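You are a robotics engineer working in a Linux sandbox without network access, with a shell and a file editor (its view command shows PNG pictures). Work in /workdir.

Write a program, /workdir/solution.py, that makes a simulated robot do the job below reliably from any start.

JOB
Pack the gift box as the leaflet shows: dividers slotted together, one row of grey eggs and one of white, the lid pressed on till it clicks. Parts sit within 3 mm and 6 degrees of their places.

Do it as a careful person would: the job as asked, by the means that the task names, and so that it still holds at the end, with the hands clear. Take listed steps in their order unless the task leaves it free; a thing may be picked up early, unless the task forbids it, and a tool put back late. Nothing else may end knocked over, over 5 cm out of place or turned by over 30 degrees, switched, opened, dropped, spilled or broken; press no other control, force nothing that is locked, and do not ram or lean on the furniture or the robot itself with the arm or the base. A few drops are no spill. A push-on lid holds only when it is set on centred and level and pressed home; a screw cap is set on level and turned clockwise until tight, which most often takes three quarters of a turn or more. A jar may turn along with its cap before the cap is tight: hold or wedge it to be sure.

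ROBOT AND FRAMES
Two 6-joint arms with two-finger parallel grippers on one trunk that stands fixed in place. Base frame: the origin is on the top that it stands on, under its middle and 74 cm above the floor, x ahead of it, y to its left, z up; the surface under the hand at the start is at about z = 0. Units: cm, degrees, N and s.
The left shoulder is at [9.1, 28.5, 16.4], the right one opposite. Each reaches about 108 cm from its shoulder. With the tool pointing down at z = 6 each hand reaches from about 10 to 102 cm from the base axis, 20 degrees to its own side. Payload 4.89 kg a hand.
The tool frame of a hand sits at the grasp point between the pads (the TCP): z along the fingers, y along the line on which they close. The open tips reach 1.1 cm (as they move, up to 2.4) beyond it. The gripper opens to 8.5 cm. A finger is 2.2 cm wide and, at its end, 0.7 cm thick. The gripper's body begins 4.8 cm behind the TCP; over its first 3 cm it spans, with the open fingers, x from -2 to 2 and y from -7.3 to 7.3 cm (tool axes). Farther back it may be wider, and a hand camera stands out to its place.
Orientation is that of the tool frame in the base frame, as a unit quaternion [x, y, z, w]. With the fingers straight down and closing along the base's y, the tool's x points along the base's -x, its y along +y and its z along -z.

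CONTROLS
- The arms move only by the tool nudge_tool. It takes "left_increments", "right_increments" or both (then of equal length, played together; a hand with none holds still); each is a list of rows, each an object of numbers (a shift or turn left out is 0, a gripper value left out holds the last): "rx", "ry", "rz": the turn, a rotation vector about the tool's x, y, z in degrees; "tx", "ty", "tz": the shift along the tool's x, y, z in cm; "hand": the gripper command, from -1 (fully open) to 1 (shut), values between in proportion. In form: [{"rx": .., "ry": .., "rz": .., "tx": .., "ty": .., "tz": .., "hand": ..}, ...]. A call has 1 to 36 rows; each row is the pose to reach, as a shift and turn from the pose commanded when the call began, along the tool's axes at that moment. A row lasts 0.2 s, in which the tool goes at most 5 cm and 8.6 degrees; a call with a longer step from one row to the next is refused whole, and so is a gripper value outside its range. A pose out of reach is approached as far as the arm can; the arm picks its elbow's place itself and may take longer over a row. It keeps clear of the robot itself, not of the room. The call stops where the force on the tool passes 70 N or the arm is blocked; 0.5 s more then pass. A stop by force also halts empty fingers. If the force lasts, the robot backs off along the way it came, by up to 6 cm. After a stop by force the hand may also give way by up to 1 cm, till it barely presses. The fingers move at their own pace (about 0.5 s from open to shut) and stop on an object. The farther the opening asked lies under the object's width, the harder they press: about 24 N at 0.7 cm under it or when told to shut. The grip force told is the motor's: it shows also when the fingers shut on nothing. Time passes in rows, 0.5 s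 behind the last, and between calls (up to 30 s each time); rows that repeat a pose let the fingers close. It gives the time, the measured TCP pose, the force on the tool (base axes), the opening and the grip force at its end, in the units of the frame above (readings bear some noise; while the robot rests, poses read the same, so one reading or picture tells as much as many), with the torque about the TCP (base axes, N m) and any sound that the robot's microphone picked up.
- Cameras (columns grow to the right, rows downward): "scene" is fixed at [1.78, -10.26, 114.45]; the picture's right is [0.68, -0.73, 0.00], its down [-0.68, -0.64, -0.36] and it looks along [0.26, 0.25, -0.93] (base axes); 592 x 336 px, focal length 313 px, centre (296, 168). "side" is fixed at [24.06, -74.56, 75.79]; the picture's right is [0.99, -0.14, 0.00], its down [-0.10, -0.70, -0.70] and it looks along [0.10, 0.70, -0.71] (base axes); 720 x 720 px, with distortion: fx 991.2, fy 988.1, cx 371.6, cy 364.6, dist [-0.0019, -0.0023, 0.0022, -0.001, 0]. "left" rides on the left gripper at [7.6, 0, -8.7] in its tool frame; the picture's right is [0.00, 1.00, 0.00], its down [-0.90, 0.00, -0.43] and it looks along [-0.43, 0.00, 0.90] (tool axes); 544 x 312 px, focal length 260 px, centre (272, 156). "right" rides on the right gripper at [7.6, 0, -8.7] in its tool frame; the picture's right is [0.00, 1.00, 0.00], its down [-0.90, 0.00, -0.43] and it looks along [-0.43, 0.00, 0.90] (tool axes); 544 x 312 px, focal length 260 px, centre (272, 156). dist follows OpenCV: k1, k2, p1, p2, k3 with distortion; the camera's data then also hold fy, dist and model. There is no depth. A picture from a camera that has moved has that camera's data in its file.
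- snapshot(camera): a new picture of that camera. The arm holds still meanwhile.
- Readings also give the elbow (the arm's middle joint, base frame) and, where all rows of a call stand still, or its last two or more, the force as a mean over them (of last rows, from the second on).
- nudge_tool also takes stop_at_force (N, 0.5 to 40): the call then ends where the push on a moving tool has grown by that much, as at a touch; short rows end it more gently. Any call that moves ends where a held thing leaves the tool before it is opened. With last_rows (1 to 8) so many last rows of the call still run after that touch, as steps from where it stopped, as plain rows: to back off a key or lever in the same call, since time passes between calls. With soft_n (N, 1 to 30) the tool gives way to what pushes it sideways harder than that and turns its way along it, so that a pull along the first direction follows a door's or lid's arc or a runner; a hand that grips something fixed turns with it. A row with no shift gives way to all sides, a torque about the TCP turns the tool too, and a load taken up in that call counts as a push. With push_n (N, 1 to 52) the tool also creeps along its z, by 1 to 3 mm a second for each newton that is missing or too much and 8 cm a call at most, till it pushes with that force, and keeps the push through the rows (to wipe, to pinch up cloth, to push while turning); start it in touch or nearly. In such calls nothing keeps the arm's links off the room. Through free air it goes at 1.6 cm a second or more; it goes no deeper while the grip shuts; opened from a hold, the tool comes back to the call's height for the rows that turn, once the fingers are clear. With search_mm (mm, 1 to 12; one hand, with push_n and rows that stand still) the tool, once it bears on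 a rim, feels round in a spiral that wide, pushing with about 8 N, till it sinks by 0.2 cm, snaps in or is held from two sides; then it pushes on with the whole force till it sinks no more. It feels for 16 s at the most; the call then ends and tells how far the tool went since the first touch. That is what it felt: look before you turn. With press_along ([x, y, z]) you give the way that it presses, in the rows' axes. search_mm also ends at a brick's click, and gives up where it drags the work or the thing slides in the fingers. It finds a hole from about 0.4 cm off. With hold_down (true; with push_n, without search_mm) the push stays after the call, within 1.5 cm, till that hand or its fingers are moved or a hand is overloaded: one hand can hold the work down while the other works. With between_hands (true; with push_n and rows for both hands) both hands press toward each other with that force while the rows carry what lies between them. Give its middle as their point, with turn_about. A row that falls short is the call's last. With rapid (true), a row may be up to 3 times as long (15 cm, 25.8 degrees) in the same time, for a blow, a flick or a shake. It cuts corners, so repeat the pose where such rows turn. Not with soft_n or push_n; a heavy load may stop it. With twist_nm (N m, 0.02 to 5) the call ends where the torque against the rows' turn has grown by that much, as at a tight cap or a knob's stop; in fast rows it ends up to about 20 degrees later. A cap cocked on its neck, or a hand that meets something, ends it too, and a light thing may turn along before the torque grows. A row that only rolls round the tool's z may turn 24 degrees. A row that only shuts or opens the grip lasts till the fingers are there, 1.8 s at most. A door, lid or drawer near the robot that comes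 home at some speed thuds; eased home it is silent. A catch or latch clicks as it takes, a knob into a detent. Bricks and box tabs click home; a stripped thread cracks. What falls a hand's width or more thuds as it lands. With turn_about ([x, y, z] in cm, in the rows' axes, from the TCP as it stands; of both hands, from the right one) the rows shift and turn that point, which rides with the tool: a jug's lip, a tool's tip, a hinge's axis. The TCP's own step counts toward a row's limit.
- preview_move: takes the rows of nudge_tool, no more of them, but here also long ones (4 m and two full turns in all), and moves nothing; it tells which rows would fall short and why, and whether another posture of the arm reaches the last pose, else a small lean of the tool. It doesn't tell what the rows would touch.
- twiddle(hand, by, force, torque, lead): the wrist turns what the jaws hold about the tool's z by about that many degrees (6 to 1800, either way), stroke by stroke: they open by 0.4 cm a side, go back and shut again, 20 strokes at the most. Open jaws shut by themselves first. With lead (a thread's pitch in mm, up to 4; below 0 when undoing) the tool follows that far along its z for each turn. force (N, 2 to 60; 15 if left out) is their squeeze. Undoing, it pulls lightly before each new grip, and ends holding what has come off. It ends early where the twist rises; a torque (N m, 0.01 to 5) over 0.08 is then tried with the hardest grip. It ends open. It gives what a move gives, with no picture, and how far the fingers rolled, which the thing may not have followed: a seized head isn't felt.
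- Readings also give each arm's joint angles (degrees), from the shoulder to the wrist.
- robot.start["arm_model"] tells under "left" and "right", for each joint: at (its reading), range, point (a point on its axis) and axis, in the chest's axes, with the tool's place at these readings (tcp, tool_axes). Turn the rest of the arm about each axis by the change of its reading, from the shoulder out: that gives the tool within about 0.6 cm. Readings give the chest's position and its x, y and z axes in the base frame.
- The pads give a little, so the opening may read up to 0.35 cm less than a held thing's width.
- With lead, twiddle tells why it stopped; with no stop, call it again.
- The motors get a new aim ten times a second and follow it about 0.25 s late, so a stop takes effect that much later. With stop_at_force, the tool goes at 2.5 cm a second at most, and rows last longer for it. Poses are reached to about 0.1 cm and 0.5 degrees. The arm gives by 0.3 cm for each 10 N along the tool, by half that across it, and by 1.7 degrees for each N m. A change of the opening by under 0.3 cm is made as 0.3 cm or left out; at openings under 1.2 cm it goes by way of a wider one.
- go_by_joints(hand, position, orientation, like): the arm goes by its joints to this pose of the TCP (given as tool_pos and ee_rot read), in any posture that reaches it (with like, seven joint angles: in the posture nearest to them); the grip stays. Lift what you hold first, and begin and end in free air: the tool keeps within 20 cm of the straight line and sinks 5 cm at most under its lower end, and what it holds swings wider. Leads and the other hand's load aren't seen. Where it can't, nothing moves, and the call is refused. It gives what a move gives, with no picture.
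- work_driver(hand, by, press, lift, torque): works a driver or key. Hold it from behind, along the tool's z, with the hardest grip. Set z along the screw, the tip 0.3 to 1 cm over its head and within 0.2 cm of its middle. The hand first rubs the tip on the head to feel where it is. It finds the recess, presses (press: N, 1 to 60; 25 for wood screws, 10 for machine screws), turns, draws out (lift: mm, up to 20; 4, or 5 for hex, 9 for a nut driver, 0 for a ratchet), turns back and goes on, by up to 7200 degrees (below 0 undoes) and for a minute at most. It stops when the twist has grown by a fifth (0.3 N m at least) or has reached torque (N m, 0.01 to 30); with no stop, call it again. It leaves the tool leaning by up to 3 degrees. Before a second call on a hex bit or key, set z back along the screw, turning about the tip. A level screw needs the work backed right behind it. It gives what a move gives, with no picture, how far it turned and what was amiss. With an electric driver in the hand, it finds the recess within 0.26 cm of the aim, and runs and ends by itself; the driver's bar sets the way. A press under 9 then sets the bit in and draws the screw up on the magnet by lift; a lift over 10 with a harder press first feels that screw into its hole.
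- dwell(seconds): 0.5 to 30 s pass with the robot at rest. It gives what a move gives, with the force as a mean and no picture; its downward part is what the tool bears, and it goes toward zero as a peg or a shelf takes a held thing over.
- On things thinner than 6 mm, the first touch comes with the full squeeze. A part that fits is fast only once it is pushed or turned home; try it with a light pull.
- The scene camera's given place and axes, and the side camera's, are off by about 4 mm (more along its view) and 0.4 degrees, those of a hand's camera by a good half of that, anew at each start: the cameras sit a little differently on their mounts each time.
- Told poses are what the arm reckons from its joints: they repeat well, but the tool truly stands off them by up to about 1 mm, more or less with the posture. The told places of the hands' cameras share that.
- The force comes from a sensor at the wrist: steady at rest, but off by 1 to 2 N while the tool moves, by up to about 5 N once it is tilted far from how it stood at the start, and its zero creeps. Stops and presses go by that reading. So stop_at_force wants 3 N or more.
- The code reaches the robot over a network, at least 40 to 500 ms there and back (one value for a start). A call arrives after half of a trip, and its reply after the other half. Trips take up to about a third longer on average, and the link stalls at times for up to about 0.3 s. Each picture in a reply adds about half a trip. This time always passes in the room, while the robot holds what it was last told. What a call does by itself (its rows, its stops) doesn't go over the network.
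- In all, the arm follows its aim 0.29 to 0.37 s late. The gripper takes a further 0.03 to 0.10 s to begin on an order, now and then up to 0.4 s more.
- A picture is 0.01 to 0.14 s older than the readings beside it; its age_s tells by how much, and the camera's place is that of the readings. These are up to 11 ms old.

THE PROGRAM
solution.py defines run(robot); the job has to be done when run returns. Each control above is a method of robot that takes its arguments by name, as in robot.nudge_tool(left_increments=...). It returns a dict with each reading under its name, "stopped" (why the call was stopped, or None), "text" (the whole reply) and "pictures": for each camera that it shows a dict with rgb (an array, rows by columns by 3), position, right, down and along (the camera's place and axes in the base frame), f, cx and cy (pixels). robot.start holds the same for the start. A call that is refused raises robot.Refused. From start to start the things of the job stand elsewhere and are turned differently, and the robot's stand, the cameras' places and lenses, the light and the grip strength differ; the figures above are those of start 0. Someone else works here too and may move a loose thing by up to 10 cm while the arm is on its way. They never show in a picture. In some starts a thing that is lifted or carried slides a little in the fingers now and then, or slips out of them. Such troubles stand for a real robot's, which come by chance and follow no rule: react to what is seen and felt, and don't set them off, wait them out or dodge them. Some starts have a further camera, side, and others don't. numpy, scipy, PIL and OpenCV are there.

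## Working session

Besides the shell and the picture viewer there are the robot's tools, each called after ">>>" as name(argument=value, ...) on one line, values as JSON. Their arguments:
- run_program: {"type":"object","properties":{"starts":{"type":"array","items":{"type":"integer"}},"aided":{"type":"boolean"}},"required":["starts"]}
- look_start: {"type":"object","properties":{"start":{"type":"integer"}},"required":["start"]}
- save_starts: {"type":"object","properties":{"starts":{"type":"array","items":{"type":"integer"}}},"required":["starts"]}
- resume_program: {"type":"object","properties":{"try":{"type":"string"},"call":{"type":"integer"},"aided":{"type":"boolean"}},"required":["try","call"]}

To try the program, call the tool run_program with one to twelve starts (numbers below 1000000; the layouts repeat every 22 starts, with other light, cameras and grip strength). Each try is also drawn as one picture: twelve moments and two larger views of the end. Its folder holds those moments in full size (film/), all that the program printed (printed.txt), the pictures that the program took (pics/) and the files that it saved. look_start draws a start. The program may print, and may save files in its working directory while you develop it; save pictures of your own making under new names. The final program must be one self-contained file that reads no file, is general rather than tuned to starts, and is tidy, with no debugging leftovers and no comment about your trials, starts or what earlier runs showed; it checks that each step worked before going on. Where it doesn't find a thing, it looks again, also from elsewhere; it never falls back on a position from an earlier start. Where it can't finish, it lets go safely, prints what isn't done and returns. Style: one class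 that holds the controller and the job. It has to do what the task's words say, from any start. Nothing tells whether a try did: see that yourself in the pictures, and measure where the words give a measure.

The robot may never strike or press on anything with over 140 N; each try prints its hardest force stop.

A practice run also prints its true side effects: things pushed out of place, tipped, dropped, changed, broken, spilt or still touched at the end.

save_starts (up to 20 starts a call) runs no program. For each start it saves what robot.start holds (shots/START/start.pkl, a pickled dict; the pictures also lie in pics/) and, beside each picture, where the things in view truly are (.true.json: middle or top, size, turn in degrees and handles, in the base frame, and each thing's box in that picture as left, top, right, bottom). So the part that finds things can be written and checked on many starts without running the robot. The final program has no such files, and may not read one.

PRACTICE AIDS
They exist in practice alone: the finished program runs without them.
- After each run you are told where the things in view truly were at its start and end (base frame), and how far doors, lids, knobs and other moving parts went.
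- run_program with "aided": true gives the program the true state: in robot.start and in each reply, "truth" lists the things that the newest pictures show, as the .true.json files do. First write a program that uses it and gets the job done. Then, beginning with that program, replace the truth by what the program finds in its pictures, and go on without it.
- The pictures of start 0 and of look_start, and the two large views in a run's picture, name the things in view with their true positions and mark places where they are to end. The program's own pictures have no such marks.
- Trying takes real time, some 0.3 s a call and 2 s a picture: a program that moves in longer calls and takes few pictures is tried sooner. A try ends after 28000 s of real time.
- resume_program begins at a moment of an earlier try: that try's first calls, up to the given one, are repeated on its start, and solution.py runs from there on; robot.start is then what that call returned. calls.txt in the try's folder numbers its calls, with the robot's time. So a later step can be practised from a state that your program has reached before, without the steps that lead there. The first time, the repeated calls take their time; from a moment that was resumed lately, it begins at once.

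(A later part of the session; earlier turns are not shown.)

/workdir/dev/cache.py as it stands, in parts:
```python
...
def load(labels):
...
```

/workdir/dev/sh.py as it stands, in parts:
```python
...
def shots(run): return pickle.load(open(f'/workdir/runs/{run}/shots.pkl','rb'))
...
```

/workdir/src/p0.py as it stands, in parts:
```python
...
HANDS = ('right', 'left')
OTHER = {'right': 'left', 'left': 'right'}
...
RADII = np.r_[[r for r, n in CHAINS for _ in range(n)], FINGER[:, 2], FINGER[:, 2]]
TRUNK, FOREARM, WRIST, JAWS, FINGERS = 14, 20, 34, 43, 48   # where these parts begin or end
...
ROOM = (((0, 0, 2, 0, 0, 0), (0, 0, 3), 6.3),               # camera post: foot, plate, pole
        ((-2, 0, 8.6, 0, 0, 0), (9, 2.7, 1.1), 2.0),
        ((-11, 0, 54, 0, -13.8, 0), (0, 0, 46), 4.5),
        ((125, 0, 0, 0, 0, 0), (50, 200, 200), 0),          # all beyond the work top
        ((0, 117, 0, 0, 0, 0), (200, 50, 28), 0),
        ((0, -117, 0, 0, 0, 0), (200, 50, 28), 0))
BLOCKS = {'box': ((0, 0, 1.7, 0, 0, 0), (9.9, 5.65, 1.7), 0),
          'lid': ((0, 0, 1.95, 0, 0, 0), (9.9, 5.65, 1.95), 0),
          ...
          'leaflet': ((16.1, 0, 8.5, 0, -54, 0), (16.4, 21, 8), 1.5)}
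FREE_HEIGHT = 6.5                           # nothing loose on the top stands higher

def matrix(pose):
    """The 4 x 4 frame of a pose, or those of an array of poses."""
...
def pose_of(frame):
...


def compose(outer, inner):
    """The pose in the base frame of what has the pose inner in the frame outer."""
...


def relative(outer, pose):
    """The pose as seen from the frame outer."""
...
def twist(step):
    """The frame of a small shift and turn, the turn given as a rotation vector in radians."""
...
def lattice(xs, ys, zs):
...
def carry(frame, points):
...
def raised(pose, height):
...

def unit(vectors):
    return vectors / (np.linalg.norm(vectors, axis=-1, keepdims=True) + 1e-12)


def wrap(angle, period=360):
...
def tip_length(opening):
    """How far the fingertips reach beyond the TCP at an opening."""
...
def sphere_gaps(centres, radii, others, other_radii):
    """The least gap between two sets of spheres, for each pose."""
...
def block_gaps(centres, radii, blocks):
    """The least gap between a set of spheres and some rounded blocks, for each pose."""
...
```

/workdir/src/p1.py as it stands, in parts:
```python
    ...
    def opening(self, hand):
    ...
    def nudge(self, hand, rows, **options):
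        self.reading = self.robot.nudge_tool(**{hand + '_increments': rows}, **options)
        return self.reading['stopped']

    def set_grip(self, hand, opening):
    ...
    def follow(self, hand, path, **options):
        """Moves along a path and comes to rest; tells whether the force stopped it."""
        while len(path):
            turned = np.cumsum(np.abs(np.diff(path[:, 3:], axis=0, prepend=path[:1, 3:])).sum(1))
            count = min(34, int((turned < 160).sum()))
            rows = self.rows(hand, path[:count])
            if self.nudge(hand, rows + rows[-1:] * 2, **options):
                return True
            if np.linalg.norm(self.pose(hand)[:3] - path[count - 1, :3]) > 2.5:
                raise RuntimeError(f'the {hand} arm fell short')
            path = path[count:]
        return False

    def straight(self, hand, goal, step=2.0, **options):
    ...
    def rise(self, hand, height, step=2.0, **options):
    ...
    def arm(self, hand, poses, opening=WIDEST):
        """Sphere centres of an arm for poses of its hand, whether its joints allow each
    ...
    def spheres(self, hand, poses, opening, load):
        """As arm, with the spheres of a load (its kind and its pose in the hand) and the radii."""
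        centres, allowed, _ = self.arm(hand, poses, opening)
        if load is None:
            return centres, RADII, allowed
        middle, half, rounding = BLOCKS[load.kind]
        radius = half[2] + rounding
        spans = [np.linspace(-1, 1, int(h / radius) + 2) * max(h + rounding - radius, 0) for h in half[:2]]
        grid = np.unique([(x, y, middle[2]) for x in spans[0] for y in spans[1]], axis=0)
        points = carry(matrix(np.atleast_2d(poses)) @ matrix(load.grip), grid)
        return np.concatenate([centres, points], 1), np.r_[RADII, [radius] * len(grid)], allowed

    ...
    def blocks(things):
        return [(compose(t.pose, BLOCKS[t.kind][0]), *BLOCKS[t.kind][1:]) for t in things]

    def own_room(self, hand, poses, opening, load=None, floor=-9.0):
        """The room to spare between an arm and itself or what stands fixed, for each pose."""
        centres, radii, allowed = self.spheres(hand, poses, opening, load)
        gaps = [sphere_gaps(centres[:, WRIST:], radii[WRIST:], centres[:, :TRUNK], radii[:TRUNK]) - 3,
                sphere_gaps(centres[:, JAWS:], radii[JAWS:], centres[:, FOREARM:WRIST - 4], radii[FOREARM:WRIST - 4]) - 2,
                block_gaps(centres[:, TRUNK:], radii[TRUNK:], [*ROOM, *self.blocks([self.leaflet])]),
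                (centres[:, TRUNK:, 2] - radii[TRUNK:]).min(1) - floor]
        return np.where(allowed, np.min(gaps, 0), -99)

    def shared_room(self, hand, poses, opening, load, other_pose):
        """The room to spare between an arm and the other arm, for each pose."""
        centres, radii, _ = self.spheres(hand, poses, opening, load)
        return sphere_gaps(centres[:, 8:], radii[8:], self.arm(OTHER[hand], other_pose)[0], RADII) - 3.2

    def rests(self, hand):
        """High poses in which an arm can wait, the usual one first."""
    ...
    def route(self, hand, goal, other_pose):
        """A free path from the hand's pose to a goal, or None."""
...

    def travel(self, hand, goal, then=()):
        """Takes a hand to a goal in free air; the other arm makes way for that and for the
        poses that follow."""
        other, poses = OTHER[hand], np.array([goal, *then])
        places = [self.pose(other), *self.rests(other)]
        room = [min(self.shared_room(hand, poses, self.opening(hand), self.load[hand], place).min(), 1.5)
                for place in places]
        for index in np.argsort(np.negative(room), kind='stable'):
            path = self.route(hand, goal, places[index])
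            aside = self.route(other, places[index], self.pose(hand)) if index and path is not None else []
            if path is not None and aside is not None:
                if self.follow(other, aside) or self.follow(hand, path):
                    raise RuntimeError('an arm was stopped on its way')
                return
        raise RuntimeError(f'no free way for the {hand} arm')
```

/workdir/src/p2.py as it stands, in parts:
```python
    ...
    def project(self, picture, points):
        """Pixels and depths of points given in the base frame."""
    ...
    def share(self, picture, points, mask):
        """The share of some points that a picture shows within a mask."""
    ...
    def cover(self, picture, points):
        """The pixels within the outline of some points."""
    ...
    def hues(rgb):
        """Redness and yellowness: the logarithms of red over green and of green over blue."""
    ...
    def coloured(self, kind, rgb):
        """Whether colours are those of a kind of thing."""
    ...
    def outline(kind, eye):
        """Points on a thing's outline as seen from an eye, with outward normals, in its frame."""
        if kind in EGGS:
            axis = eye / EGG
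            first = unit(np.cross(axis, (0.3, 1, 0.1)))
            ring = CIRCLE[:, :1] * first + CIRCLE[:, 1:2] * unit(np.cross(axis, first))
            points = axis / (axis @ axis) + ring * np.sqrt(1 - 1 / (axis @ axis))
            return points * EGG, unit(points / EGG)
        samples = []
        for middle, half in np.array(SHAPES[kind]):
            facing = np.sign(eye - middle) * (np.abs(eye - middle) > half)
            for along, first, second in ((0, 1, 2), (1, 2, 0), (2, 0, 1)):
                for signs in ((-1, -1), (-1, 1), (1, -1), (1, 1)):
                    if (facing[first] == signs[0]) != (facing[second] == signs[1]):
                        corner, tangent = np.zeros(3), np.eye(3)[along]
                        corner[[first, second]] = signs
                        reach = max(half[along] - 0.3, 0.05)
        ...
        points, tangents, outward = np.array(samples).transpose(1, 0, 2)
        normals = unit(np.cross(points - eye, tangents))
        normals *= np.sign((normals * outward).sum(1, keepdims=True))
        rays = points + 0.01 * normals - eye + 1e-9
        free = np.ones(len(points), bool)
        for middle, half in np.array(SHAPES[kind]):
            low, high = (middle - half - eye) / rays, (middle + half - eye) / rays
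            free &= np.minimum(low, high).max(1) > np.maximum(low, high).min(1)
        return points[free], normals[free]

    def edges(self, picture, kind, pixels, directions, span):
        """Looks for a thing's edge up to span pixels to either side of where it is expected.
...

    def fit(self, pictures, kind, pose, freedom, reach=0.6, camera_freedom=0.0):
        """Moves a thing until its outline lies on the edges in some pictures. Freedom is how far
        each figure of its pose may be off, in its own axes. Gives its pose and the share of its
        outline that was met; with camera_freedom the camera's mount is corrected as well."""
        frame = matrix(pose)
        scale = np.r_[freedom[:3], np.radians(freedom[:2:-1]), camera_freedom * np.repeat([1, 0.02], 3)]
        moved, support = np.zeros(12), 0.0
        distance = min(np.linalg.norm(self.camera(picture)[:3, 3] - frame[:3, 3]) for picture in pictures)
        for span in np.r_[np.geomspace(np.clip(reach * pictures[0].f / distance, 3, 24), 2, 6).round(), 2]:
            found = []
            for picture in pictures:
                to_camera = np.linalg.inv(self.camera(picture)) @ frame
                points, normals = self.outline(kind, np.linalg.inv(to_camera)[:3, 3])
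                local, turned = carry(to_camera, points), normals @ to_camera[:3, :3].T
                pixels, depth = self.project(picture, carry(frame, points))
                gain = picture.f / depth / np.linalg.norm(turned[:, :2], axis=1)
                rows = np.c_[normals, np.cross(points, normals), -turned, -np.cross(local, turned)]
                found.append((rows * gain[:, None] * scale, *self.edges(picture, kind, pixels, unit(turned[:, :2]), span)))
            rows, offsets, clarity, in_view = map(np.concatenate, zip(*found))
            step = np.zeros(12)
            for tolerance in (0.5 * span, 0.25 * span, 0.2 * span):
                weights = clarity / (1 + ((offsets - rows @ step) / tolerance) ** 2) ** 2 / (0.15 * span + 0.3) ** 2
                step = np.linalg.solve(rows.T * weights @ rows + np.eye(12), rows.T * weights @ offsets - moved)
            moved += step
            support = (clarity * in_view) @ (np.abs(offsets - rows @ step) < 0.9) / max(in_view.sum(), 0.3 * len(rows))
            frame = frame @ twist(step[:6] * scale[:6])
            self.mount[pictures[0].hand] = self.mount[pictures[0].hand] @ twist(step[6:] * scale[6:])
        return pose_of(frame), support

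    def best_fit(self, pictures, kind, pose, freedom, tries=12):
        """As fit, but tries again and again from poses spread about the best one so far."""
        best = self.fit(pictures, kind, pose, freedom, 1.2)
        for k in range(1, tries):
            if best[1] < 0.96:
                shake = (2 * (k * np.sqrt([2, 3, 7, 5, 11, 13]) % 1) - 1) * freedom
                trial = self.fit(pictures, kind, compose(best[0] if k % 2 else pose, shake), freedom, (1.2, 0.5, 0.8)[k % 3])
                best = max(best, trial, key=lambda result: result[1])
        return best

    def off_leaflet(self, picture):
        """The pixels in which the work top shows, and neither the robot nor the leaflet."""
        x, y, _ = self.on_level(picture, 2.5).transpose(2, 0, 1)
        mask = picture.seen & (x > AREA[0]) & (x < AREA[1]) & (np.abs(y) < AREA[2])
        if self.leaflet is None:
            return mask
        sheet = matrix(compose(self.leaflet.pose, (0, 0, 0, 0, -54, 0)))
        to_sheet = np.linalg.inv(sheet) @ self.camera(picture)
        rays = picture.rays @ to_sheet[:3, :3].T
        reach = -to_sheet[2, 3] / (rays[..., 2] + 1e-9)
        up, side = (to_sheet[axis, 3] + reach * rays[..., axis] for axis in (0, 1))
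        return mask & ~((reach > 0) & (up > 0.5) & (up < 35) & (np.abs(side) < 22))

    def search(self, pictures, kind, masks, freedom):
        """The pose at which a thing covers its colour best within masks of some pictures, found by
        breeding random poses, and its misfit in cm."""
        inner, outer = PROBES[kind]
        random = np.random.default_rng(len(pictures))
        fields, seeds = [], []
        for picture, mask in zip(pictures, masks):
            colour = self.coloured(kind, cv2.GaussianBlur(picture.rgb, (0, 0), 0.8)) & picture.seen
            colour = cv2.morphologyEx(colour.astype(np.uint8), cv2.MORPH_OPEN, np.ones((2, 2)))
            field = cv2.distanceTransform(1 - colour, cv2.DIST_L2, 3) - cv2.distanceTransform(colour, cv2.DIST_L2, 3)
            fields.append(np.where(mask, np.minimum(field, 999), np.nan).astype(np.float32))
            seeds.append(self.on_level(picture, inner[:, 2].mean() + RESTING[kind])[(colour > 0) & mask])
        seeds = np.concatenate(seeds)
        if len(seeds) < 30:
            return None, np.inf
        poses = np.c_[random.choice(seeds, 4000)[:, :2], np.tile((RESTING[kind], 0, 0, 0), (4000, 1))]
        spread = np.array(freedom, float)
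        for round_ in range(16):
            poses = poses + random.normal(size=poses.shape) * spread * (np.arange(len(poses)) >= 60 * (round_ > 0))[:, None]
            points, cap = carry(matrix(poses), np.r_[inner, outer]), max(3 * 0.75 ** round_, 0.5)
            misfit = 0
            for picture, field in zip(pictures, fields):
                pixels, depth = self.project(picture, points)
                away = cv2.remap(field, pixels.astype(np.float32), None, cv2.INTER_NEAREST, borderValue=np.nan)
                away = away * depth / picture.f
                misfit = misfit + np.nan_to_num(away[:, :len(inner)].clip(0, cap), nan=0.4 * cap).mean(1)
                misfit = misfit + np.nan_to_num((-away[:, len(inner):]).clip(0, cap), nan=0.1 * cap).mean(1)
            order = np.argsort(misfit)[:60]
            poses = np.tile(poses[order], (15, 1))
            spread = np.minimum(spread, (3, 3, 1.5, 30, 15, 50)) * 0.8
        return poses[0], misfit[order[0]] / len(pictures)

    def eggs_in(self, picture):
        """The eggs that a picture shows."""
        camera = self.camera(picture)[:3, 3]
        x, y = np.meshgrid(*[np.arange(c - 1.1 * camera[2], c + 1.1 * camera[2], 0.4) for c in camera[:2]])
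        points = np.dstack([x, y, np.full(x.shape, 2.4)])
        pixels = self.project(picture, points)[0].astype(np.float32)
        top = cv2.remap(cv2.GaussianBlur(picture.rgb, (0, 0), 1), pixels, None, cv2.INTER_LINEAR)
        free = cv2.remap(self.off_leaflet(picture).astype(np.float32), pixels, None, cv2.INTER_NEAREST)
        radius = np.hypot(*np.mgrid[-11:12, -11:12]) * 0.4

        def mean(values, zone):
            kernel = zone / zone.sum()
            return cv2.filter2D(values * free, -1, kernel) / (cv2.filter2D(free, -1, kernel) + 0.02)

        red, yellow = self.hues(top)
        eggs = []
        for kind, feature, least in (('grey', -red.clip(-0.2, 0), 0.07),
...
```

View /tmp/a.png

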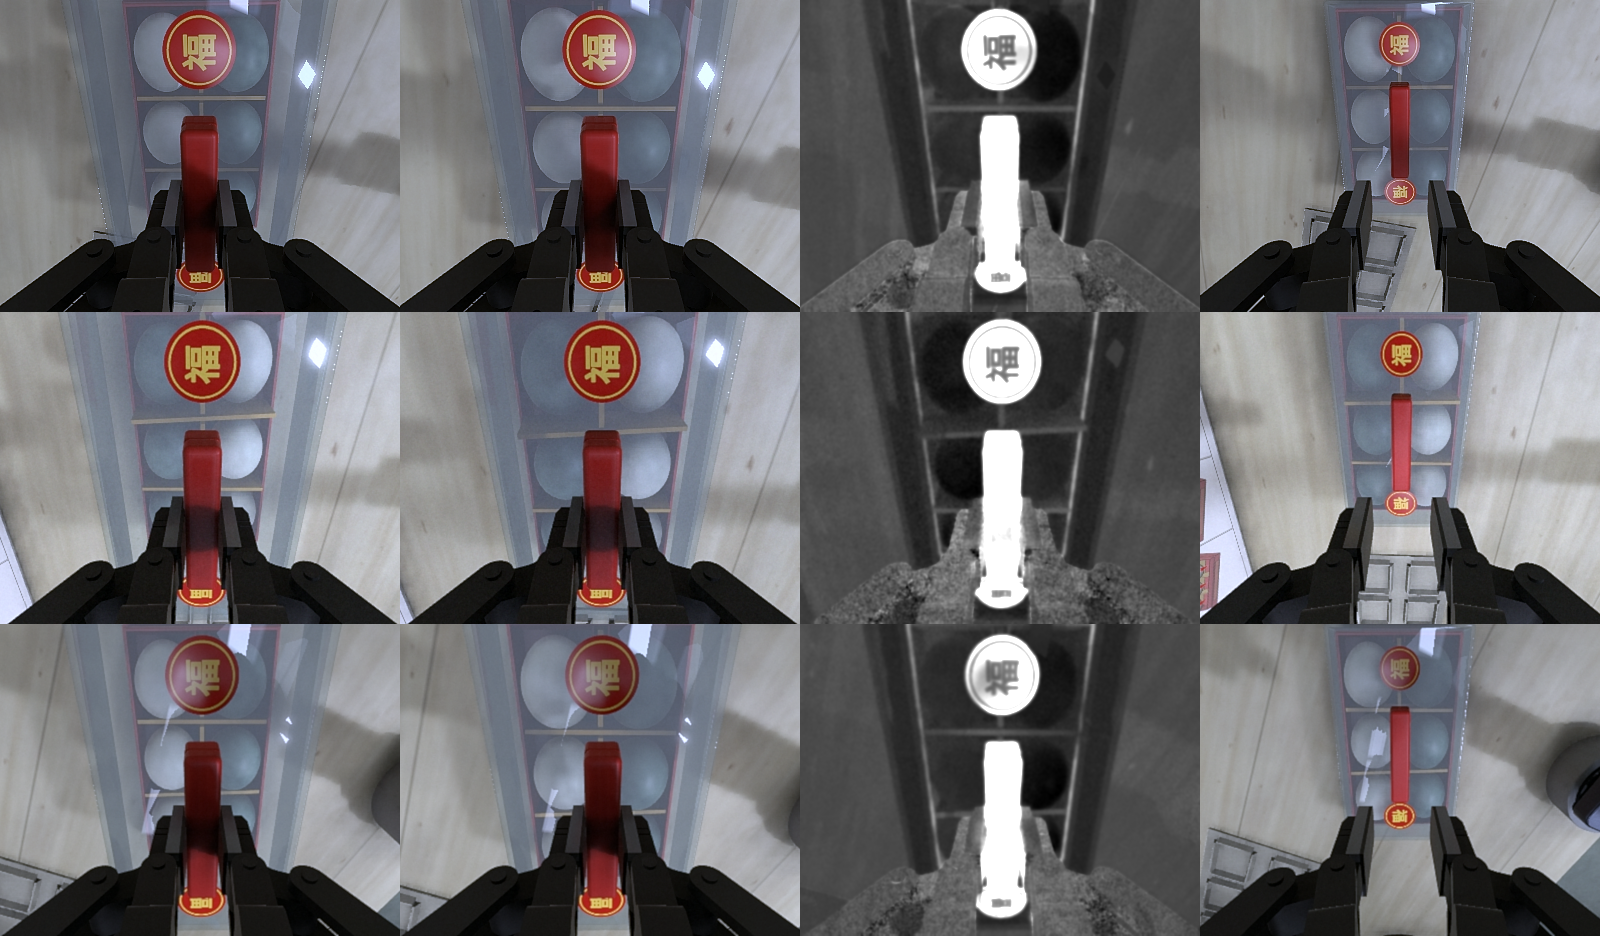

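```bash
cd /workdir; ls runs/009_start5; grep -h -i -E "heard|snap" runs/009_*/printed.txt | head; grep -v snapshot runs/009_start5/calls.txt | sed -n '1,3p;60,64p' | cut -c1-260; python - <<'EOF'
import pickle
s=pickle.load(open('/workdir/runs/009_start5/shots.pkl','rb'))
for p in s:
    if p['label'] in('9down','setback'): print(p['label'],{k:v for k,v in p['reading'].items() if k not in('truth','arm_model') and 'joint' not in k and 'elbow' not in k})
EOF
```

```text
calls.txt
film
film.png
pics
printed.txt
shots.pkl
solution.py
1 2.0 s nudge_tool
2 3.7 s nudge_tool
3 6.0 s nudge_tool
96 165.7 s nudge_tool
98 168.4 s nudge_tool
100 171.1 s nudge_tool
103 173.3 s nudge_tool
104 175.2 s nudge_tool
setback {'stopped': None, 'time': 109.9, 'left_tool_pos': [6.02, 15.97, 37.67], 'left_ee_rot': [-0.001, 0.994, 0.003, -0.106], 'left_force': [0.0, 0.2, 1.3], 'left_mean force': [0.0, 0.29, 1.14], 'left_torque': [0.01, -0.02, 0.02], 'left_opening': 8.52, 'left_grasp_force': 0.1, 'right_tool_pos': [29.81, -15.77, 21.26], 'right_ee_rot': [0.551, 0.834, -0.004, 0.003], 'right_force': [-0.3, -0.2, -0.7], 'right_mean force': [-0.51, -0.2, -0.09], 'right_torque': [0.02, -0.03, -0.02], 'right_opening': 0.0, 'right_grasp_force': 34.3, 'chest position': [-0.01, -0.01, 16.39], 'chest axes': [[1.0, 0.0, 0.0], [0.0, 1.0, 0.0], [0.0, 0.0, 1.0]], 'taken': ''}
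setback {'stopped': None, 'time': 109.9, 'left_tool_pos': [6.02, 15.97, 37.67], 'left_ee_rot': [-0.001, 0.994, 0.003, -0.106], 'left_force': [0.0, 0.2, 1.3], 'left_mean force': [0.0, 0.29, 1.14], 'left_torque': [0.01, -0.02, 0.02], 'left_opening': 8.52, 'left_grasp_force': 0.1, 'right_tool_pos': [29.81, -15.77, 21.26], 'right_ee_rot': [0.551, 0.834, -0.004, 0.003], 'right_force': [-0.3, -0.2, -0.7], 'right_mean force': [-0.51, -0.2, -0.09], 'right_torque': [0.02, -0.03, -0.02], 'right_opening': 0.0, 'right_grasp_force': 34.3, 'chest position': [-0.01, -0.01, 16.39], 'chest axes': [[1.0, 0.0, 0.0], [0.0, 1.0, 0.0], [0.0, 0.0, 1.0]], 'taken': ''}
setback {'stopped': None, 'time': 154.9, 'left_tool_pos': [6.02, 15.97, 37.67], 'left_ee_rot': [-0.001, 0.994, 0.003, -0.106], 'left_force': [0.1, 0.3, 1.5], 'left_mean force': [0.22, 0.3, 1.33], 'left_torque': [0.0, -0.01, 0.02], 'left_opening': 8.52, 'left_grasp_force': 0.0, 'right_tool_pos': [32.49, -25.42, 20.69], 'right_ee_rot': [0.548, 0.837, -0.003, -0.003], 'right_force': [0.3, 0.3, -0.4], 'right_mean force': [-0.3, 0.21, 0.12], 'right_torque': [-0.05, 0.04, -0.01], 'right_opening': 0.0, 'right_grasp_force': 34.8, 'chest position': [-0.01, -0.01, 16.39], 'chest axes': [[1.0, 0.0, 0.0], [0.0, 1.0, 0.0], [0.0, 0.0, 1.0]], 'taken': ''}
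setback {'stopped': None, 'time': 154.9, 'left_tool_pos': [6.02, 15.97, 37.67], 'left_ee_rot': [-0.001, 0.994, 0.003, -0.106], 'left_force': [0.1, 0.3, 1.5], 'left_mean force': [0.22, 0.3, 1.33], 'left_torque': [0.0, -0.01, 0.02], 'left_opening': 8.52, 'left_grasp_force': 0.0, 'right_tool_pos': [32.49, -25.42, 20.69], 'right_ee_rot': [0.548, 0.837, -0.003, -0.003], 'right_force': [0.3, 0.3, -0.4], 'right_mean force': [-0.3, 0.21, 0.12], 'right_torque': [-0.05, 0.04, -0.01], 'right_opening': 0.0, 'right_grasp_force': 34.8, 'chest position': [-0.01, -0.01, 16.39], 'chest axes': [[1.0, 0.0, 0.0], [0.0, 1.0, 0.0], [0.0, 0.0, 1.0]], 'taken': ''}
setback {'stopped': None, 'time': 171.1, 'left_tool_pos': [6.02, 15.97, 37.67], 'left_ee_rot': [-0.001, 0.994, 0.003, -0.106], 'left_force': [-0.1, 0.0, 1.5], 'left_mean force': [0.08, 0.18, 1.27], 'left_torque': [0.04, -0.03, 0.01], 'left_opening': 8.52, 'left_grasp_force': 0.1, 'right_tool_pos': [32.13, -25.55, 20.73], 'right_ee_rot': [0.551, 0.834, -0.003, 0.002], 'right_force': [-0.4, -0.1, -0.3], 'right_mean force': [-0.63, 0.04, 0.13], 'right_torque': [0.01, -0.05, 0.0], 'right_opening': 0.0, 'right_grasp_force': 34.3, 'chest position': [-0.01, -0.01, 16.39], 'chest axes': [[1.0, 0.0, 0.0], [0.0, 1.0, 0.0], [0.0, 0.0, 1.0]], 'taken': ''}
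setback {'stopped': None, 'time': 171.1, 'left_tool_pos': [6.02, 15.97, 37.67], 'left_ee_rot': [-0.001, 0.994, 0.003, -0.106], 'left_force': [-0.1, 0.0, 1.5], 'left_mean force': [0.08, 0.18, 1.27], 'left_torque': [0.04, -0.03, 0.01], 'left_opening': 8.52, 'left_grasp_force': 0.1, 'right_tool_pos': [32.13, -25.55, 20.73], 'right_ee_rot': [0.551, 0.834, -0.003, 0.002], 'right_force': [-0.4, -0.1, -0.3], 'right_mean force': [-0.63, 0.04, 0.13], 'right_torque': [0.01, -0.05, 0.0], 'right_opening': 0.0, 'right_grasp_force': 34.3, 'chest position': [-0.01, -0.01, 16.39], 'chest axes': [[1.0, 0.0, 0.0], [0.0, 1.0, 0.0], [0.0, 0.0, 1.0]], 'taken': ''}
setback {'stopped': None, 'time': 186.1, 'left_tool_pos': [6.02, 15.97, 37.67], 'left_ee_rot': [-0.001, 0.994, 0.003, -0.106], 'left_force': [0.2, 0.0, 1.0], 'left_mean force': [0.11, 0.14, 1.22], 'left_torque': [0.03, 0.02, 0.02], 'left_opening': 8.52, 'left_grasp_force': 0.0, 'right_tool_pos': [23.06, -16.53, 13.9], 'right_ee_rot': [0.551, 0.834, 0.002, -0.002], 'right_force': [-0.3, -0.1, -0.6], 'right_mean force': [-1.14, 0.4, -0.17], 'right_torque': [0.05, -0.04, 0.0], 'right_opening': 0.0, 'right_grasp_force': 34.5, 'chest position': [-0.01, -0.01, 16.39], 'chest axes': [[1.0, 0.0, 0.0], [0.0, 1.0, 0.0], [0.0, 0.0, 1.0]], 'taken': ''}
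setback {'stopped': None, 'time': 186.1, 'left_tool_pos': [6.02, 15.97, 37.67], 'left_ee_rot': [-0.001, 0.994, 0.003, -0.106], 'left_force': [0.2, 0.0, 1.0], 'left_mean force': [0.11, 0.14, 1.22], 'left_torque': [0.03, 0.02, 0.02], 'left_opening': 8.52, 'left_grasp_force': 0.0, 'right_tool_pos': [23.06, -16.53, 13.9], 'right_ee_rot': [0.551, 0.834, 0.002, -0.002], 'right_force': [-0.3, -0.1, -0.6], 'right_mean force': [-1.14, 0.4, -0.17], 'right_torque': [0.05, -0.04, 0.0], 'right_opening': 0.0, 'right_grasp_force': 34.5, 'chest position': [-0.01, -0.01, 16.39], 'chest axes': [[1.0, 0.0, 0.0], [0.0, 1.0, 0.0], [0.0, 0.0, 1.0]], 'taken': ''}
setback {'stopped': None, 'time': 243.8, 'left_tool_pos': [26.52, 81.02, 39.9], 'left_ee_rot': [-0.642, 0.767, -0.002, -0.001], 'left_force': [-0.1, -0.6, 0.5], 'left_mean force': [-0.15, -0.85, 0.62], 'left_torque': [0.11, -0.03, -0.01], 'left_opening': 8.52, 'left_grasp_force': 0.2, 'right_tool_pos': [28.49, 9.43, 22.69], 'right_ee_rot': [0.706, 0.708, 0.001, 0.003], 'right_force': [-0.7, 0.1, -0.1], 'right_mean force': [-0.72, -0.09, -0.02], 'right_torque': [-0.01, -0.11, -0.02], 'right_opening': 0.0, 'right_grasp_force': 34.5, 'chest position': [-0.01, -0.01, 16.39], 'chest axes': [[1.0, 0.0, 0.0], [0.0, 1.0, 0.0], [0.0, 0.0, 1.0]], 'taken': ''}
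setback {'stopped': None, 'time': 243.8, 'left_tool_pos': [26.52, 81.02, 39.9], 'left_ee_rot': [-0.642, 0.767, -0.002, -0.001], 'left_force': [-0.1, -0.6, 0.5], 'left_mean force': [-0.15, -0.85, 0.62], 'left_torque': [0.11, -0.03, -0.01], 'left_opening': 8.52, 'left_grasp_force': 0.2, 'right_tool_pos': [28.49, 9.43, 22.69], 'right_ee_rot': [0.706, 0.708, 0.001, 0.003], 'right_force': [-0.7, 0.1, -0.1], 'right_mean force': [-0.72, -0.09, -0.02], 'right_torque': [-0.01, -0.11, -0.02], 'right_opening': 0.0, 'right_grasp_force': 34.5, 'chest position': [-0.01, -0.01, 16.39], 'chest axes': [[1.0, 0.0, 0.0], [0.0, 1.0, 0.0], [0.0, 0.0, 1.0]], 'taken': ''}
9down {'stopped': None, 'time': 488.4, 'left_tool_pos': [25.37, -12.86, 9.55], 'left_ee_rot': [0.978, 0.207, -0.002, 0.0], 'left_force': [-1.0, 0.6, 1.9], 'left_torque': [-0.05, -0.09, -0.01], 'left_opening': 1.6, 'left_grasp_force': 42.9, 'right_tool_pos': [-30.69, -66.47, 40.07], 'right_ee_rot': [0.99, 0.139, 0.0, -0.001], 'right_force': [0.1, 0.4, 0.0], 'right_torque': [0.0, 0.01, -0.01], 'right_opening': 4.96, 'right_grasp_force': 0.0, 'chest position': [-0.01, -0.01, 16.39], 'chest axes': [[1.0, 0.0, 0.0], [0.0, 1.0, 0.0], [0.0, 0.0, 1.0]], 'heard': 'snap', 'stopped in row 12 (left hand)': "the force on the tool changed by as much as was asked; the commanded pose now lies on the row's line, as far along as the tool got", 'taken': ''}
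```

```bash
cd /workdir; cp -r src src_v1; python - <<'EOF'
s=open('src/p0.py').read()
a=s.index("BLOCKS = {"); b=s.index("FREE_HEIGHT =")
s=s[:a]+'''UNSEEN = ((75, 0, 0, 0, 0, 0), (30, 200, 27), 0)            # kept out of until the leaflet is found
TOP = ((0, 0, -50.6, 0, 0, 0), (200, 200, 50), 0)
BLOCKS = {'box': [*[((x, 0, 1.67, 0, 0, 0), (0.2, 5.4, 1.67), 0) for x in (-9.5, 9.5)],
                  *[((0, y, 1.67, 0, 0, 0), (9.7, 0.2, 1.67), 0) for y in (-5.25, 5.25)]],
          'lid': [((0, 0, 1.95, 0, 0, 0), (9.9, 5.65, 1.95), 0)],
          'long': [((0, 0, 0, 0, 0, 0), (9.25, 0.15, 1.4), 0)],
          'short': [((0, 0, 0, 0, 0, 0), (5, 0.15, 1.4), 0)],
          'grey': [((0, 0, 0, 0, 0, 0), (0.5, 0, 0), 2.25)],
          'white': [((0, 0, 0, 0, 0, 0), (0.5, 0, 0), 2.25)],
          'leaflet': [((16.1, 0, 8.5, 0, -54, 0), (16.4, 21, 8), 1.5)]}
'''+s[b:]
s=s.replace('''def unit(vectors):''','''def backed(pose, distance):
    """A hand's pose drawn back along its fingers."""
    return compose(pose, (0, 0, distance, 0, 0, 0))


def inverse(pose):
    return relative(pose, np.zeros(6))


def apart(first, second):
    return np.linalg.norm(first[:3] - second[:3])


def unit(vectors):''')
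open('src/p0.py','w').write(s)

s=open('src/p1.py').read()
s=s.replace('''        self.reading = self.robot.nudge_tool(**{hand + '_increments': rows}, **options)
''','''        self.reading = self.robot.nudge_tool(**{hand + '_increments': rows}, **options)
        self.clicked |= any(word in self.reading.get('heard', '') for word in ('snap', 'click'))
''')
s=s.replace("middle, half, rounding = BLOCKS[load.kind]\n","middle, half, rounding = BLOCKS[load.kind][0]\n")
s=s.replace('''        return [(compose(t.pose, BLOCKS[t.kind][0]), *BLOCKS[t.kind][1:]) for t in things]''',
'''        return [(compose(t.pose, middle), half, rounding) for t in things for middle, half, rounding in BLOCKS[t.kind]]''')
s=s.replace('''        centres, radii, allowed = self.spheres(hand, poses, opening, load)
        gaps = [''','''        centres, radii, allowed = self.spheres(hand, poses, opening, load)
        fixed = [*ROOM, *(self.blocks([self.leaflet]) if self.leaflet else [UNSEEN])]
        gaps = [''')
s=s.replace("[*ROOM, *self.blocks([self.leaflet])]),","fixed),")
s=s.replace('''        centres, radii, _ = self.spheres(hand, poses, opening, load)
        return sphere_gaps(centres[:, 8:], radii[8:], self.arm(OTHER[hand], other_pose)[0], RADII) - 3.2
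''','''        other = OTHER[hand]
        centres, radii, _ = self.spheres(hand, poses, opening, load)
        others, other_radii, _ = self.spheres(other, other_pose, self.opening(other), self.load[other])
        return sphere_gaps(centres[:, 8:], radii[8:], others, other_radii) - 3.2
''')
a=s.index("    def travel(")
s=s[:a]+'''    def reach(self, hand, goal, then=()):
        """Takes a hand to a goal in free air, if there is a way. An empty other hand makes room
        for that and for the poses that follow."""
        other, poses = OTHER[hand], np.array([goal, *then])
        places = [self.pose(other), *([] if self.load[other] else self.rests(other))]
        room = [min(self.shared_room(hand, poses, self.opening(hand), self.load[hand], place).min(), 1.5)
                for place in places]
        for index in np.argsort(np.negative(room), kind='stable'):
            path = self.route(hand, goal, places[index])
            aside = self.route(other, places[index], self.pose(hand)) if index and path is not None else []
            if path is not None and aside is not None:
                if self.follow(other, aside) or self.follow(hand, path):
                    raise RuntimeError('an arm was stopped on its way')
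                return True
        return False

    def travel(self, hand, goal, then=()):
        if not self.reach(hand, goal, then):
            raise RuntimeError(f'there is no free way for the {hand} arm')

'''
s=s.replace('''            if self.nudge(hand, rows + rows[-1:] * 2, **options):
                return True
''','''            stopped = self.nudge(hand, rows + rows[-1:] * 2, **options)
            if self.load[hand] and self.opening(hand) < self.load[hand].width / 2:
                lost, self.load[hand] = self.load[hand], None
                raise RuntimeError(f'the {NAMES[lost.kind]} slipped out of the {hand} hand')
            if stopped:
                return True
''')
open('src/p1.py','w').write(s)

s=open('src/p2.py').read()
a=s.index("    def fit("); b=s.index("    def off_leaflet(")
s=s[:a]+'''    def fit(self, pictures, kind, pose, freedom, reach=0.6, camera_freedom=0.0):
        """Moves a thing until its outline lies on the edges within reach in some pictures. Freedom
        is how far each figure of its pose may be off, with x along its heading. Gives its pose and
        the share of its outline that was met. With camera_freedom the mount is corrected as well."""
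        axes, tilt = matrix((*pose[:4], 0, 0)), matrix((0, 0, 0, 0, *pose[4:]))
        scale = np.r_[freedom[:3], np.radians(freedom[:2:-1]), camera_freedom * np.repeat([1, 0.02], 3)]
        moved, support = np.zeros(12), 0.0
        distance = min(apart(self.camera(picture)[:3, 3], pose) for picture in pictures)
        for span in np.r_[np.geomspace(np.clip(reach * pictures[0].f / distance, 3, 24), 2, 6).round(), 2]:
            found = []
            for picture in pictures:
                to_camera = np.linalg.inv(self.camera(picture)) @ axes
                points, normals = self.outline(kind, np.linalg.inv(to_camera @ tilt)[:3, 3]) @ tilt[:3, :3].T
                if kind in DIVIDERS:
                    exposed = points[:, 2] > min(-0.7, SUNK - axes[2, 3])
                    points, normals = points[exposed], normals[exposed]
                local, turned = carry(to_camera, points), normals @ to_camera[:3, :3].T
                pixels, depth = self.project(picture, carry(axes, points))
                gain = picture.f / depth / np.linalg.norm(turned[:, :2], axis=1)
                rows = np.c_[normals, np.cross(points, normals), -turned, -np.cross(local, turned)]
                found.append((rows * gain[:, None] * scale, *self.edges(picture, kind, pixels, unit(turned[:, :2]), span)))
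            rows, offsets, clarity, in_view = map(np.concatenate, zip(*found))
            step = np.zeros(12)
            for tolerance in (0.5 * span, 0.25 * span, 0.2 * span):
                weights = clarity / (1 + ((offsets - rows @ step) / tolerance) ** 2) ** 2 / (0.15 * span + 0.3) ** 2
                step = np.linalg.solve(rows.T * weights @ rows + np.eye(12), rows.T * weights @ offsets - moved)
            moved += step
            met = (clarity * in_view) @ (np.abs(offsets - rows @ step) < 0.9)
            support = met / max(in_view.sum(), 0.3 * len(rows) / len(pictures))
            axes = axes @ twist(step[:6] * scale[:6])
            self.mount[pictures[0].hand] = self.mount[pictures[0].hand] @ twist(step[6:] * scale[6:])
        return pose_of(axes @ tilt), support

    def best_fit(self, pictures, kind, pose, freedom, tries=12):
        """As fit, but tries again and again from poses spread about the best one so far."""
        best = self.fit(pictures, kind, pose, freedom, 1.2)
        for k in range(1, tries):
            if best[1] < 0.96:
                start = best[0] if k % 2 else pose
                shake = (2 * (k * np.sqrt([2, 3, 7, 5, 11, 13]) % 1) - 1) * freedom
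                start = compose((*start[:4], 0, 0), shake + (0, 0, 0, 0, *start[4:]))
                trial = self.fit(pictures, kind, start, freedom, (1.2, 0.5, 0.8)[k % 3])
                best = max(best, trial, key=lambda result: result[1])
        return best

'''+s[b:]
s=s.replace("        return points[free], normals[free]\n","        return np.array([points[free], normals[free]])\n")
s=s.replace("            return points * EGG, unit(points / EGG)\n","            return np.array([points * EGG, unit(points / EGG)])\n")
s=s.replace('''                away = away * depth / picture.f
''','''                away = np.where(exposed, away * depth / picture.f, 0)
''')
s=s.replace('''            misfit = 0
''','''            exposed = (points[..., 2] > np.minimum(poses[:, 2:3] - 0.7, SUNK)) | (kind not in DIVIDERS)
            misfit = 0
''')
a=s.index("    def eggs_in(")
s=s[:a]+'''    def eggs_in(self, picture, kind):
        """The poses of the eggs of a kind that a picture shows whole, each with its support."""
        camera = self.camera(picture)[:3, 3]
        x, y = np.meshgrid(*[np.arange(c - 1.1 * camera[2], c + 1.1 * camera[2], 0.4) for c in camera[:2]])
        points = np.dstack([x, y, np.full(x.shape, 2.4)])
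        pixels = self.project(picture, points)[0].astype(np.float32)
        top = cv2.remap(cv2.GaussianBlur(picture.rgb, (0, 0), 1), pixels, None, cv2.INTER_LINEAR)
        free = cv2.remap(self.off_leaflet(picture).astype(np.float32), pixels, None, cv2.INTER_NEAREST)
        radius = np.hypot(*np.mgrid[-11:12, -11:12]) * 0.4

        def mean(values, zone):
            kernel = zone / zone.sum()
            return cv2.filter2D(values * free, -1, kernel) / (cv2.filter2D(free, -1, kernel) + 0.02)

        red, yellow = self.hues(top)
        if kind == 'grey':
            feature = -6 * red.clip(-0.2, 0)
        else:
            feature = np.log(top[..., 2] + 6) - 2 * yellow.clip(-0.15, 0.05)
        contrast = mean(feature, radius < 1.8) - mean(feature, (radius > 3.2) & (radius < 4.4))
        contrast *= (mean(self.coloured(kind, top).astype(np.float32), radius < 1.6) > 0.6) * free
        peaks = np.argwhere((contrast > 0.42) & (contrast == cv2.dilate(contrast, np.ones((9, 9)))))
        peaks = sorted(map(tuple, peaks), key=lambda peak: -contrast[peak])[:8]
        fits = [self.best_fit([picture], kind, np.r_[points[peak], 0, 0, 0], LYING[kind]) for peak in peaks]
        return [(pose, support) for pose, support in fits
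                if self.share(picture, pose[:3] + 2.3 * CIRCLE, picture.seen) > 0.8
                and self.share(picture, pose[:3] + 1.3 * CIRCLE, self.coloured(kind, picture.rgb)) > 0.5]

'''
open('src/p2.py','w').write(s)
EOF
cat > src/k.py <<'EOF'
EGGS = ('grey', 'white')
DIVIDERS = ('long', 'short')
NAMES = {'long': 'long divider', 'short': 'short divider', 'grey': 'grey egg', 'white': 'white egg',
         'lid': 'lid', 'box': 'gift box'}
HALF_TURN = (0, 0, 0, 180, 0, 0)

# The parts in the leaflet's order, with their poses in the box.
SPOTS = [('long', (0, 0, 1.8, 0, 0, 0)),
         *[('short', (x, 0, 1.8, 90, 0, 0)) for x in (-3.13, 3.13)],
         *[(kind, (x, y, 2.65, 0, 0, 0)) for kind, y in zip(EGGS, (2.62, -2.62)) for x in (-6.26, 6.26, 0)],
         ('lid', (0, 0, 2.0, 0, 0, 0))]
HOLDS = {'long': (-1.9, 2.35, 0.3), 'short': (2.3, 2.35, 0.3), 'lid': (0, 7.1, 1.6)}   # TCP x and z, width
EDGE_HOLDS = {'long': (-6.3, -4.4, 4.4, 6.3), 'short': (-3.4, 3.4)}   # where a lying divider is pinched
SLOTS = {'long': lattice((-3.13, 3.13), [0], (0.4, 0.7, 1)), 'short': lattice([0], [0], (-0.4, -0.7, -1))}
HOVER = 10.0                                # how far a hand waits from what it is to take
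RIM = 3.55                                  # fingertips stay above this when they set an egg down
SUNK = 2.2                                  # below this height a standing divider may be hidden

AREA = (-10, 62, 62)                        # least and greatest x and greatest |y| of loose things
VIEWS = (('right', 42, -12), ('right', 22, -20), ('right', 38, -40),
         ('left', 45, 25), ('left', 22, 12), ('left', 30, 48), ('left', 2, 16))
EGG = np.array([2.73, 2.23, 2.23])
CIRCLE = np.array([(np.cos(a), np.sin(a), 0) for a in np.linspace(0, 2 * np.pi, 48, endpoint=False)])
RESTING = {'box': 0, 'lid': 0, 'leaflet': 0, 'long': 2.4, 'short': 2.4}

# The coloured blocks of each thing (middle and half size), and points on and beside its colour.
SHAPES = {'box': (((0, 0, 1.02), (9.85, 5.58, 1.02)), ((0, 0, 2.67), (9.49, 5.25, 0.64))),
          'lid': (((0, 0, 5.65), (3.9, 0.73, 0.47)), *[((x, 0, 4.5), (0.4, 0.73, 0.68)) for x in (-3.5, 3.5)]),
          'long': (((0, 0, 0), (9.25, 0.15, 1.4)),),
          'short': (((0, 0, 0), (5, 0.15, 1.4)),)}
PROBES = {'box': (np.r_[lattice(np.linspace(-9.2, 9.2, 9), (-5, 5), [3]), lattice((-9.2, 9.2), (-2.6, 2.6), [3])],
                  np.r_[lattice(np.linspace(-9, 9, 5), (-7.3, 7.3), [1.7]), lattice((-11.5, 11.5), (-4, 0, 4), [1.7])]),
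          'lid': (np.r_[lattice(np.linspace(-3.6, 3.6, 5), (-0.5, 0.5), [6]), lattice((-7.7, -6, 6, 7.7), (-0.9, 0.9), [3.85])],
                  np.r_[lattice(np.linspace(-7, 7, 5), (-3.3, 3.3), [4.3]), lattice((-9.3, 9.3), (-1, 1), [3.85])]),
          'long': (lattice(np.linspace(-8.9, 8.9, 8), [0], (-1.1, 0, 1.1)),
                   np.r_[lattice((-10, 10), [0], (-1, 0, 1)), lattice((-7, 0, 7), [0], (-2, 2))]),
          'short': (lattice(np.linspace(-4.6, 4.6, 6), [0], (-1.1, 0, 1.1)),
                    np.r_[lattice((-5.7, 5.7), [0], (-1, 0, 1)), lattice((-4, 0, 4), [0], (-2, 2))]),
          'leaflet': (np.r_[lattice((0.4, 1), np.linspace(-20, 20, 9), [1]), *[lattice([s], (-20.3, 20.3), [1.38 * s]) for s in (3, 6, 9, 12)]],
                      np.r_[lattice([-0.8], np.linspace(-20, 20, 9), [0]), *[lattice([s], (-22.3, 22.3), [1.38 * s]) for s in (1, 3, 6)]])}

# How far a pose may be off: of a thing not yet found, one that lies somewhere, one that is held.
UNKNOWN = {'leaflet': (3, 3, 0, 4, 0, 0), 'box': (4, 4, 0, 90, 0, 0), 'lid': (4, 4, 1, 90, 4, 4),
           **dict.fromkeys(DIVIDERS, (2, 2, 1, 90, 6, 60))}
LYING = {'box': (0.5, 0.5, 0, 2, 0, 0), 'lid': (0.6, 0.6, 0.1, 3, 0.5, 0.5),
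         **dict.fromkeys(DIVIDERS, (0.4, 0.4, 0.05, 3, 0.3, 1)), **dict.fromkeys(EGGS, (0.6, 0.6, 0.2, 90, 0, 0))}
HELD = {'lid': (0.4, 0.15, 0.5, 1.5, 3, 1.5),
        **dict.fromkeys(DIVIDERS, (0.5, 0.15, 0.7, 1, 4, 1.5)), **dict.fromkeys(EGGS, (0.4, 0.4, 0.7, 12, 4, 0))}
FALLEN = (0.4, 0.4, 0.4, 3, 3, 10)
SUPPORT = {'box': 0.35, 'lid': 0.5, 'long': 0.5, 'short': 0.5, 'grey': 0.7, 'white': 0.7}   # least share of outline met


EOF
cat > src/pc.py <<'EOF'
class Packer:
    """Controls the robot and does the job."""

    def __init__(self, robot):
        self.robot = robot
        self.reading = robot.start
        chest = np.array(robot.start['chest position'])
        self.base = {hand: chest + robot.start['arm_model'][hand]['point'][0] for hand in HANDS}
        self.mount = {}
        for hand in HANDS:
            shot, camera = robot.start['pictures'][hand], np.eye(4)
            camera[:3] = np.transpose([shot[key] for key in ('right', 'down', 'along', 'position')])
            self.mount[hand] = matrix(relative(self.pose(hand), pose_of(camera)))
        self.tint = dict.fromkeys(HANDS, np.array([0.05, 0, -0.2]))
        self.uncalibrated = list(HANDS)
        self.surveys = 0
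        self.active = HANDS[0]
        self.load = dict.fromkeys(HANDS)    # kind, width, pose in the hand and origin of what is held
        self.clicked = False
        self.leaflet = None
        self.box = None
        self.things = []                    # the loose parts, each a kind and a pose
        self.packed = set()                 # the entries of SPOTS that are filled
        self.failed = []                    # hand and pose of grasps that came to nothing

EOF
cat > src/p3.py <<'EOF'
    # ----------------------------------------------------------------- finding

    def viewpoints(self, hand, point, distance, yaws, pitches):
        """Poses from which a hand's camera sees a point from a distance, and their costs. The
        first yaw and the first pitch are those wished for."""
        turns = np.array([(*point[:3], yaw, pitch, 0) for pitch in pitches for yaw in yaws])
        poses = compose(turns, (7.6 - 0.24 * distance, 0, 0.97 * distance - 8.7, 0, 0, 0))
        state = self.opening(hand), self.load[hand]
        room = self.own_room(hand, poses, *state, FREE_HEIGHT)
        if self.load[OTHER[hand]]:
            room = np.minimum(room, self.shared_room(hand, poses, *state, self.pose(OTHER[hand])))
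        cost = np.abs(wrap(turns[:, 3] - yaws[0])) / 60 + np.abs(turns[:, 4] - pitches[0]) / 12
        return poses, np.where(room > -0.5, cost + 4 * np.maximum(1 - room, 0), 30)

    def view(self, hand, *wishes):
        """Takes a picture from the best of the viewpoints; gives none if none can be reached."""
        poses, costs = self.viewpoints(hand, *wishes)
        for index in np.argsort(costs)[:4]:
            if costs[index] < 30 and self.reach(hand, poses[index]):
                return [self.look(hand)]
        return []

    def look_around(self, point, distance, yaws, pitches, hands=HANDS):
        """Pictures of a point from several sides, by the hand that gets there best."""
        wishes = [(point, distance, yaw + np.array([0, -20, 20, -45, 45]), pitches) for yaw in yaws]
        hand = min(hands, key=lambda hand: sum(self.viewpoints(hand, *wish)[1].min() for wish in wishes)
                   + 2 * (hand != self.active))
        wishes.sort(key=lambda wish: wrap(wish[2][0] - self.arm(hand, (*point[:2], 20, 0, 0, 0))[2][0]))
        pictures = [picture for wish in wishes for picture in self.view(hand, *wish)]
        if not pictures:
            raise RuntimeError('no camera gets to the place')
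        return pictures

    def shows(self, pictures, thing):
        return any(self.share(p, thing.pose[:3] + 2.5 * CIRCLE, self.off_leaflet(p)) > 0.9 for p in pictures)

    def track(self, pictures, thing, freedom):
        """Corrects a thing's pose, if it is seen near there."""
        pose, support = self.best_fit(pictures, thing.kind, thing.pose, freedom)
        if support < SUPPORT[thing.kind]:
            return False
        thing.pose = np.r_[pose[:3], thing.pose[3] + wrap(pose[3] - thing.pose[3], 180), pose[4:]]
        if abs(wrap(pose[3] - thing.pose[3])) > 90:
            thing.pose = compose(pose, HALF_TURN)
        return True

    def find_box(self, pictures):
        if self.box and self.track(pictures, self.box, LYING['box']):
            return
        pose, _ = self.search(pictures, 'box', [self.off_leaflet(p) for p in pictures])
        box = SimpleNamespace(kind='box', pose=pose)
        if pose is None or not self.track(pictures, box, LYING['box']):
            raise RuntimeError('the box is not seen')
        if self.box:
            box.pose[3] = self.box.pose[3] + wrap(box.pose[3] - self.box.pose[3], 180)
        self.box = box

    def calibrate(self, hand):
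        """Finds how a hand's camera sits on its mount, by looking at the box from all sides."""
        given = self.mount[hand]
        yaws = self.box.pose[3] + np.array([[45, 225], [135, 315]])
        pictures = [picture for distance, sides in zip((24, 32), yaws)
                    for picture in self.look_around(self.box.pose, distance, sides, (12, 0, 25, -15), [hand])]
        self.find_box(pictures)
        pose, support = self.fit(pictures, 'box', self.box.pose, (1, 1, 0, 5, 0, 0), 1.0, 0.4)
        if support < 0.85:
            self.mount[hand] = given
            raise RuntimeError(f'the pictures of the {hand} camera do not agree')
        self.box.pose = pose

    def inside(self):
        return [SimpleNamespace(kind=kind, pose=compose(self.box.pose, spot)) for kind, spot in self.packed]

    def slot_contrast(self, pictures, kind, pose):
        """How clearly a divider's slots show where a pose puts them."""
        shifts = lattice(np.arange(-0.75, 0.8, 0.05), [0], [0])
        points = carry(matrix(pose), SLOTS[kind] + shifts[:, None])
        total = 0
        for picture in pictures:
            pixels = self.project(picture, points)[0].astype(np.float32)
            colours = cv2.remap(picture.rgb, pixels, None, cv2.INTER_LINEAR)
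            seen = cv2.remap(picture.seen.astype(np.uint8), pixels, None, cv2.INTER_NEAREST)
            yellow = colours @ (-0.3, 1.3, -1)
            dips = (np.minimum(yellow[:-20], yellow[20:]) - yellow[10:-10]) * (seen[:-20] & seen[20:])
            total += dips.mean(1).max()
        return total

    def settled(self, pictures, kind, pose):
        """The pose of a divider or lid put the right way up, and level if it nearly is."""
        if kind in DIVIDERS:
            flipped = compose(pose, (0, 0, 0, 0, 0, 180))
            if abs(matrix(pose)[2, 2]) > 0.9:
                pose = max(pose, flipped, key=lambda way: matrix(way)[2, 2])
            else:
                pose = max(pose, flipped, key=lambda way: self.slot_contrast(pictures, kind, way))
        level = np.r_[pose[:4], 0, 90 * np.round(pose[5] / 90)]
        return np.where(np.abs(pose - level) < (0, 0, 0, 0, 2.5, 9), level, pose)

    def poses_of(self, pictures, kind):
        """The poses at which some pictures show things of a kind that are not packed."""
        if kind in EGGS:
            fits = sorted((fit for picture in pictures for fit in self.eggs_in(picture, kind)), key=lambda fit: -fit[1])
            return [pose for pose, support in fits if support > SUPPORT[kind]]
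        rivals = {'lid': ['box'], 'long': [], 'short': ['long']}[kind]
        known = self.inside() + [t for t in (self.box, *self.things) if t.kind in rivals]
        poses = []
        for _ in range(sum(k == kind and (k, spot) not in self.packed for k, spot in SPOTS)):
            masks = [self.off_leaflet(picture) for picture in pictures]
            for picture, mask in zip(pictures, masks):
                for middle, (length, width, height), _ in self.blocks(known):
                    corners = lattice(*np.outer(np.add((length, width, height), 0.3), (-1, 1)))
                    mask &= ~self.cover(picture, carry(matrix(middle), corners))
            thing = SimpleNamespace(kind=kind, pose=self.search(pictures, kind, masks)[0])
            if thing.pose is None or not self.track(pictures, thing, FALLEN):
                break
            poses.append(self.settled(pictures, kind, thing.pose))
            known.append(thing)
        return poses

    def take_stock(self, pictures):
        """Brings what is known of the loose parts up to date from some pictures."""
        for kind in dict.fromkeys(kind for kind, spot in SPOTS if (kind, spot) not in self.packed):
            others = [t for t in self.things if t.kind != kind]
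            found = [SimpleNamespace(kind=kind, pose=pose) for pose in self.poses_of(pictures, kind)]
            unseen = [t for t in self.things if t.kind == kind and not self.shows(pictures, t)]
            self.things = others
            for thing in found + unseen:
                if all(t.kind != kind or apart(t.pose, thing.pose) > 2 for t in self.things + self.inside()):
                    self.things.append(thing)

    def survey(self):
        """Looks over the whole work top, from other places each time."""
        shift = 6 * min(self.surveys, 1) * CIRCLE[self.surveys * 19 % len(CIRCLE)]
        self.surveys += 1
        pictures = []
        for hand, x, y in VIEWS:
            yaws = self.pose(hand)[3] + np.arange(0, 360, 30)
            pictures += self.view(hand, shift + (x, y, 0), 48, yaws, (12, 0, 25, -15))
        pose, misfit = self.search(pictures, 'leaflet', [picture.seen for picture in pictures])
        if misfit < 0.2:
            self.leaflet = SimpleNamespace(kind='leaflet', pose=pose)
        self.find_box(pictures)
        while self.uncalibrated:
            self.calibrate(self.uncalibrated[-1])
            self.uncalibrated.pop()
        self.take_stock(pictures)

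    def study(self, point):
        """Looks closely at what lies about a point of the work top."""
        pictures = self.look_around((*point[:2], 2), 32, point[3] + np.array([50, 130, 270]), (-12, 0, 12, 25))
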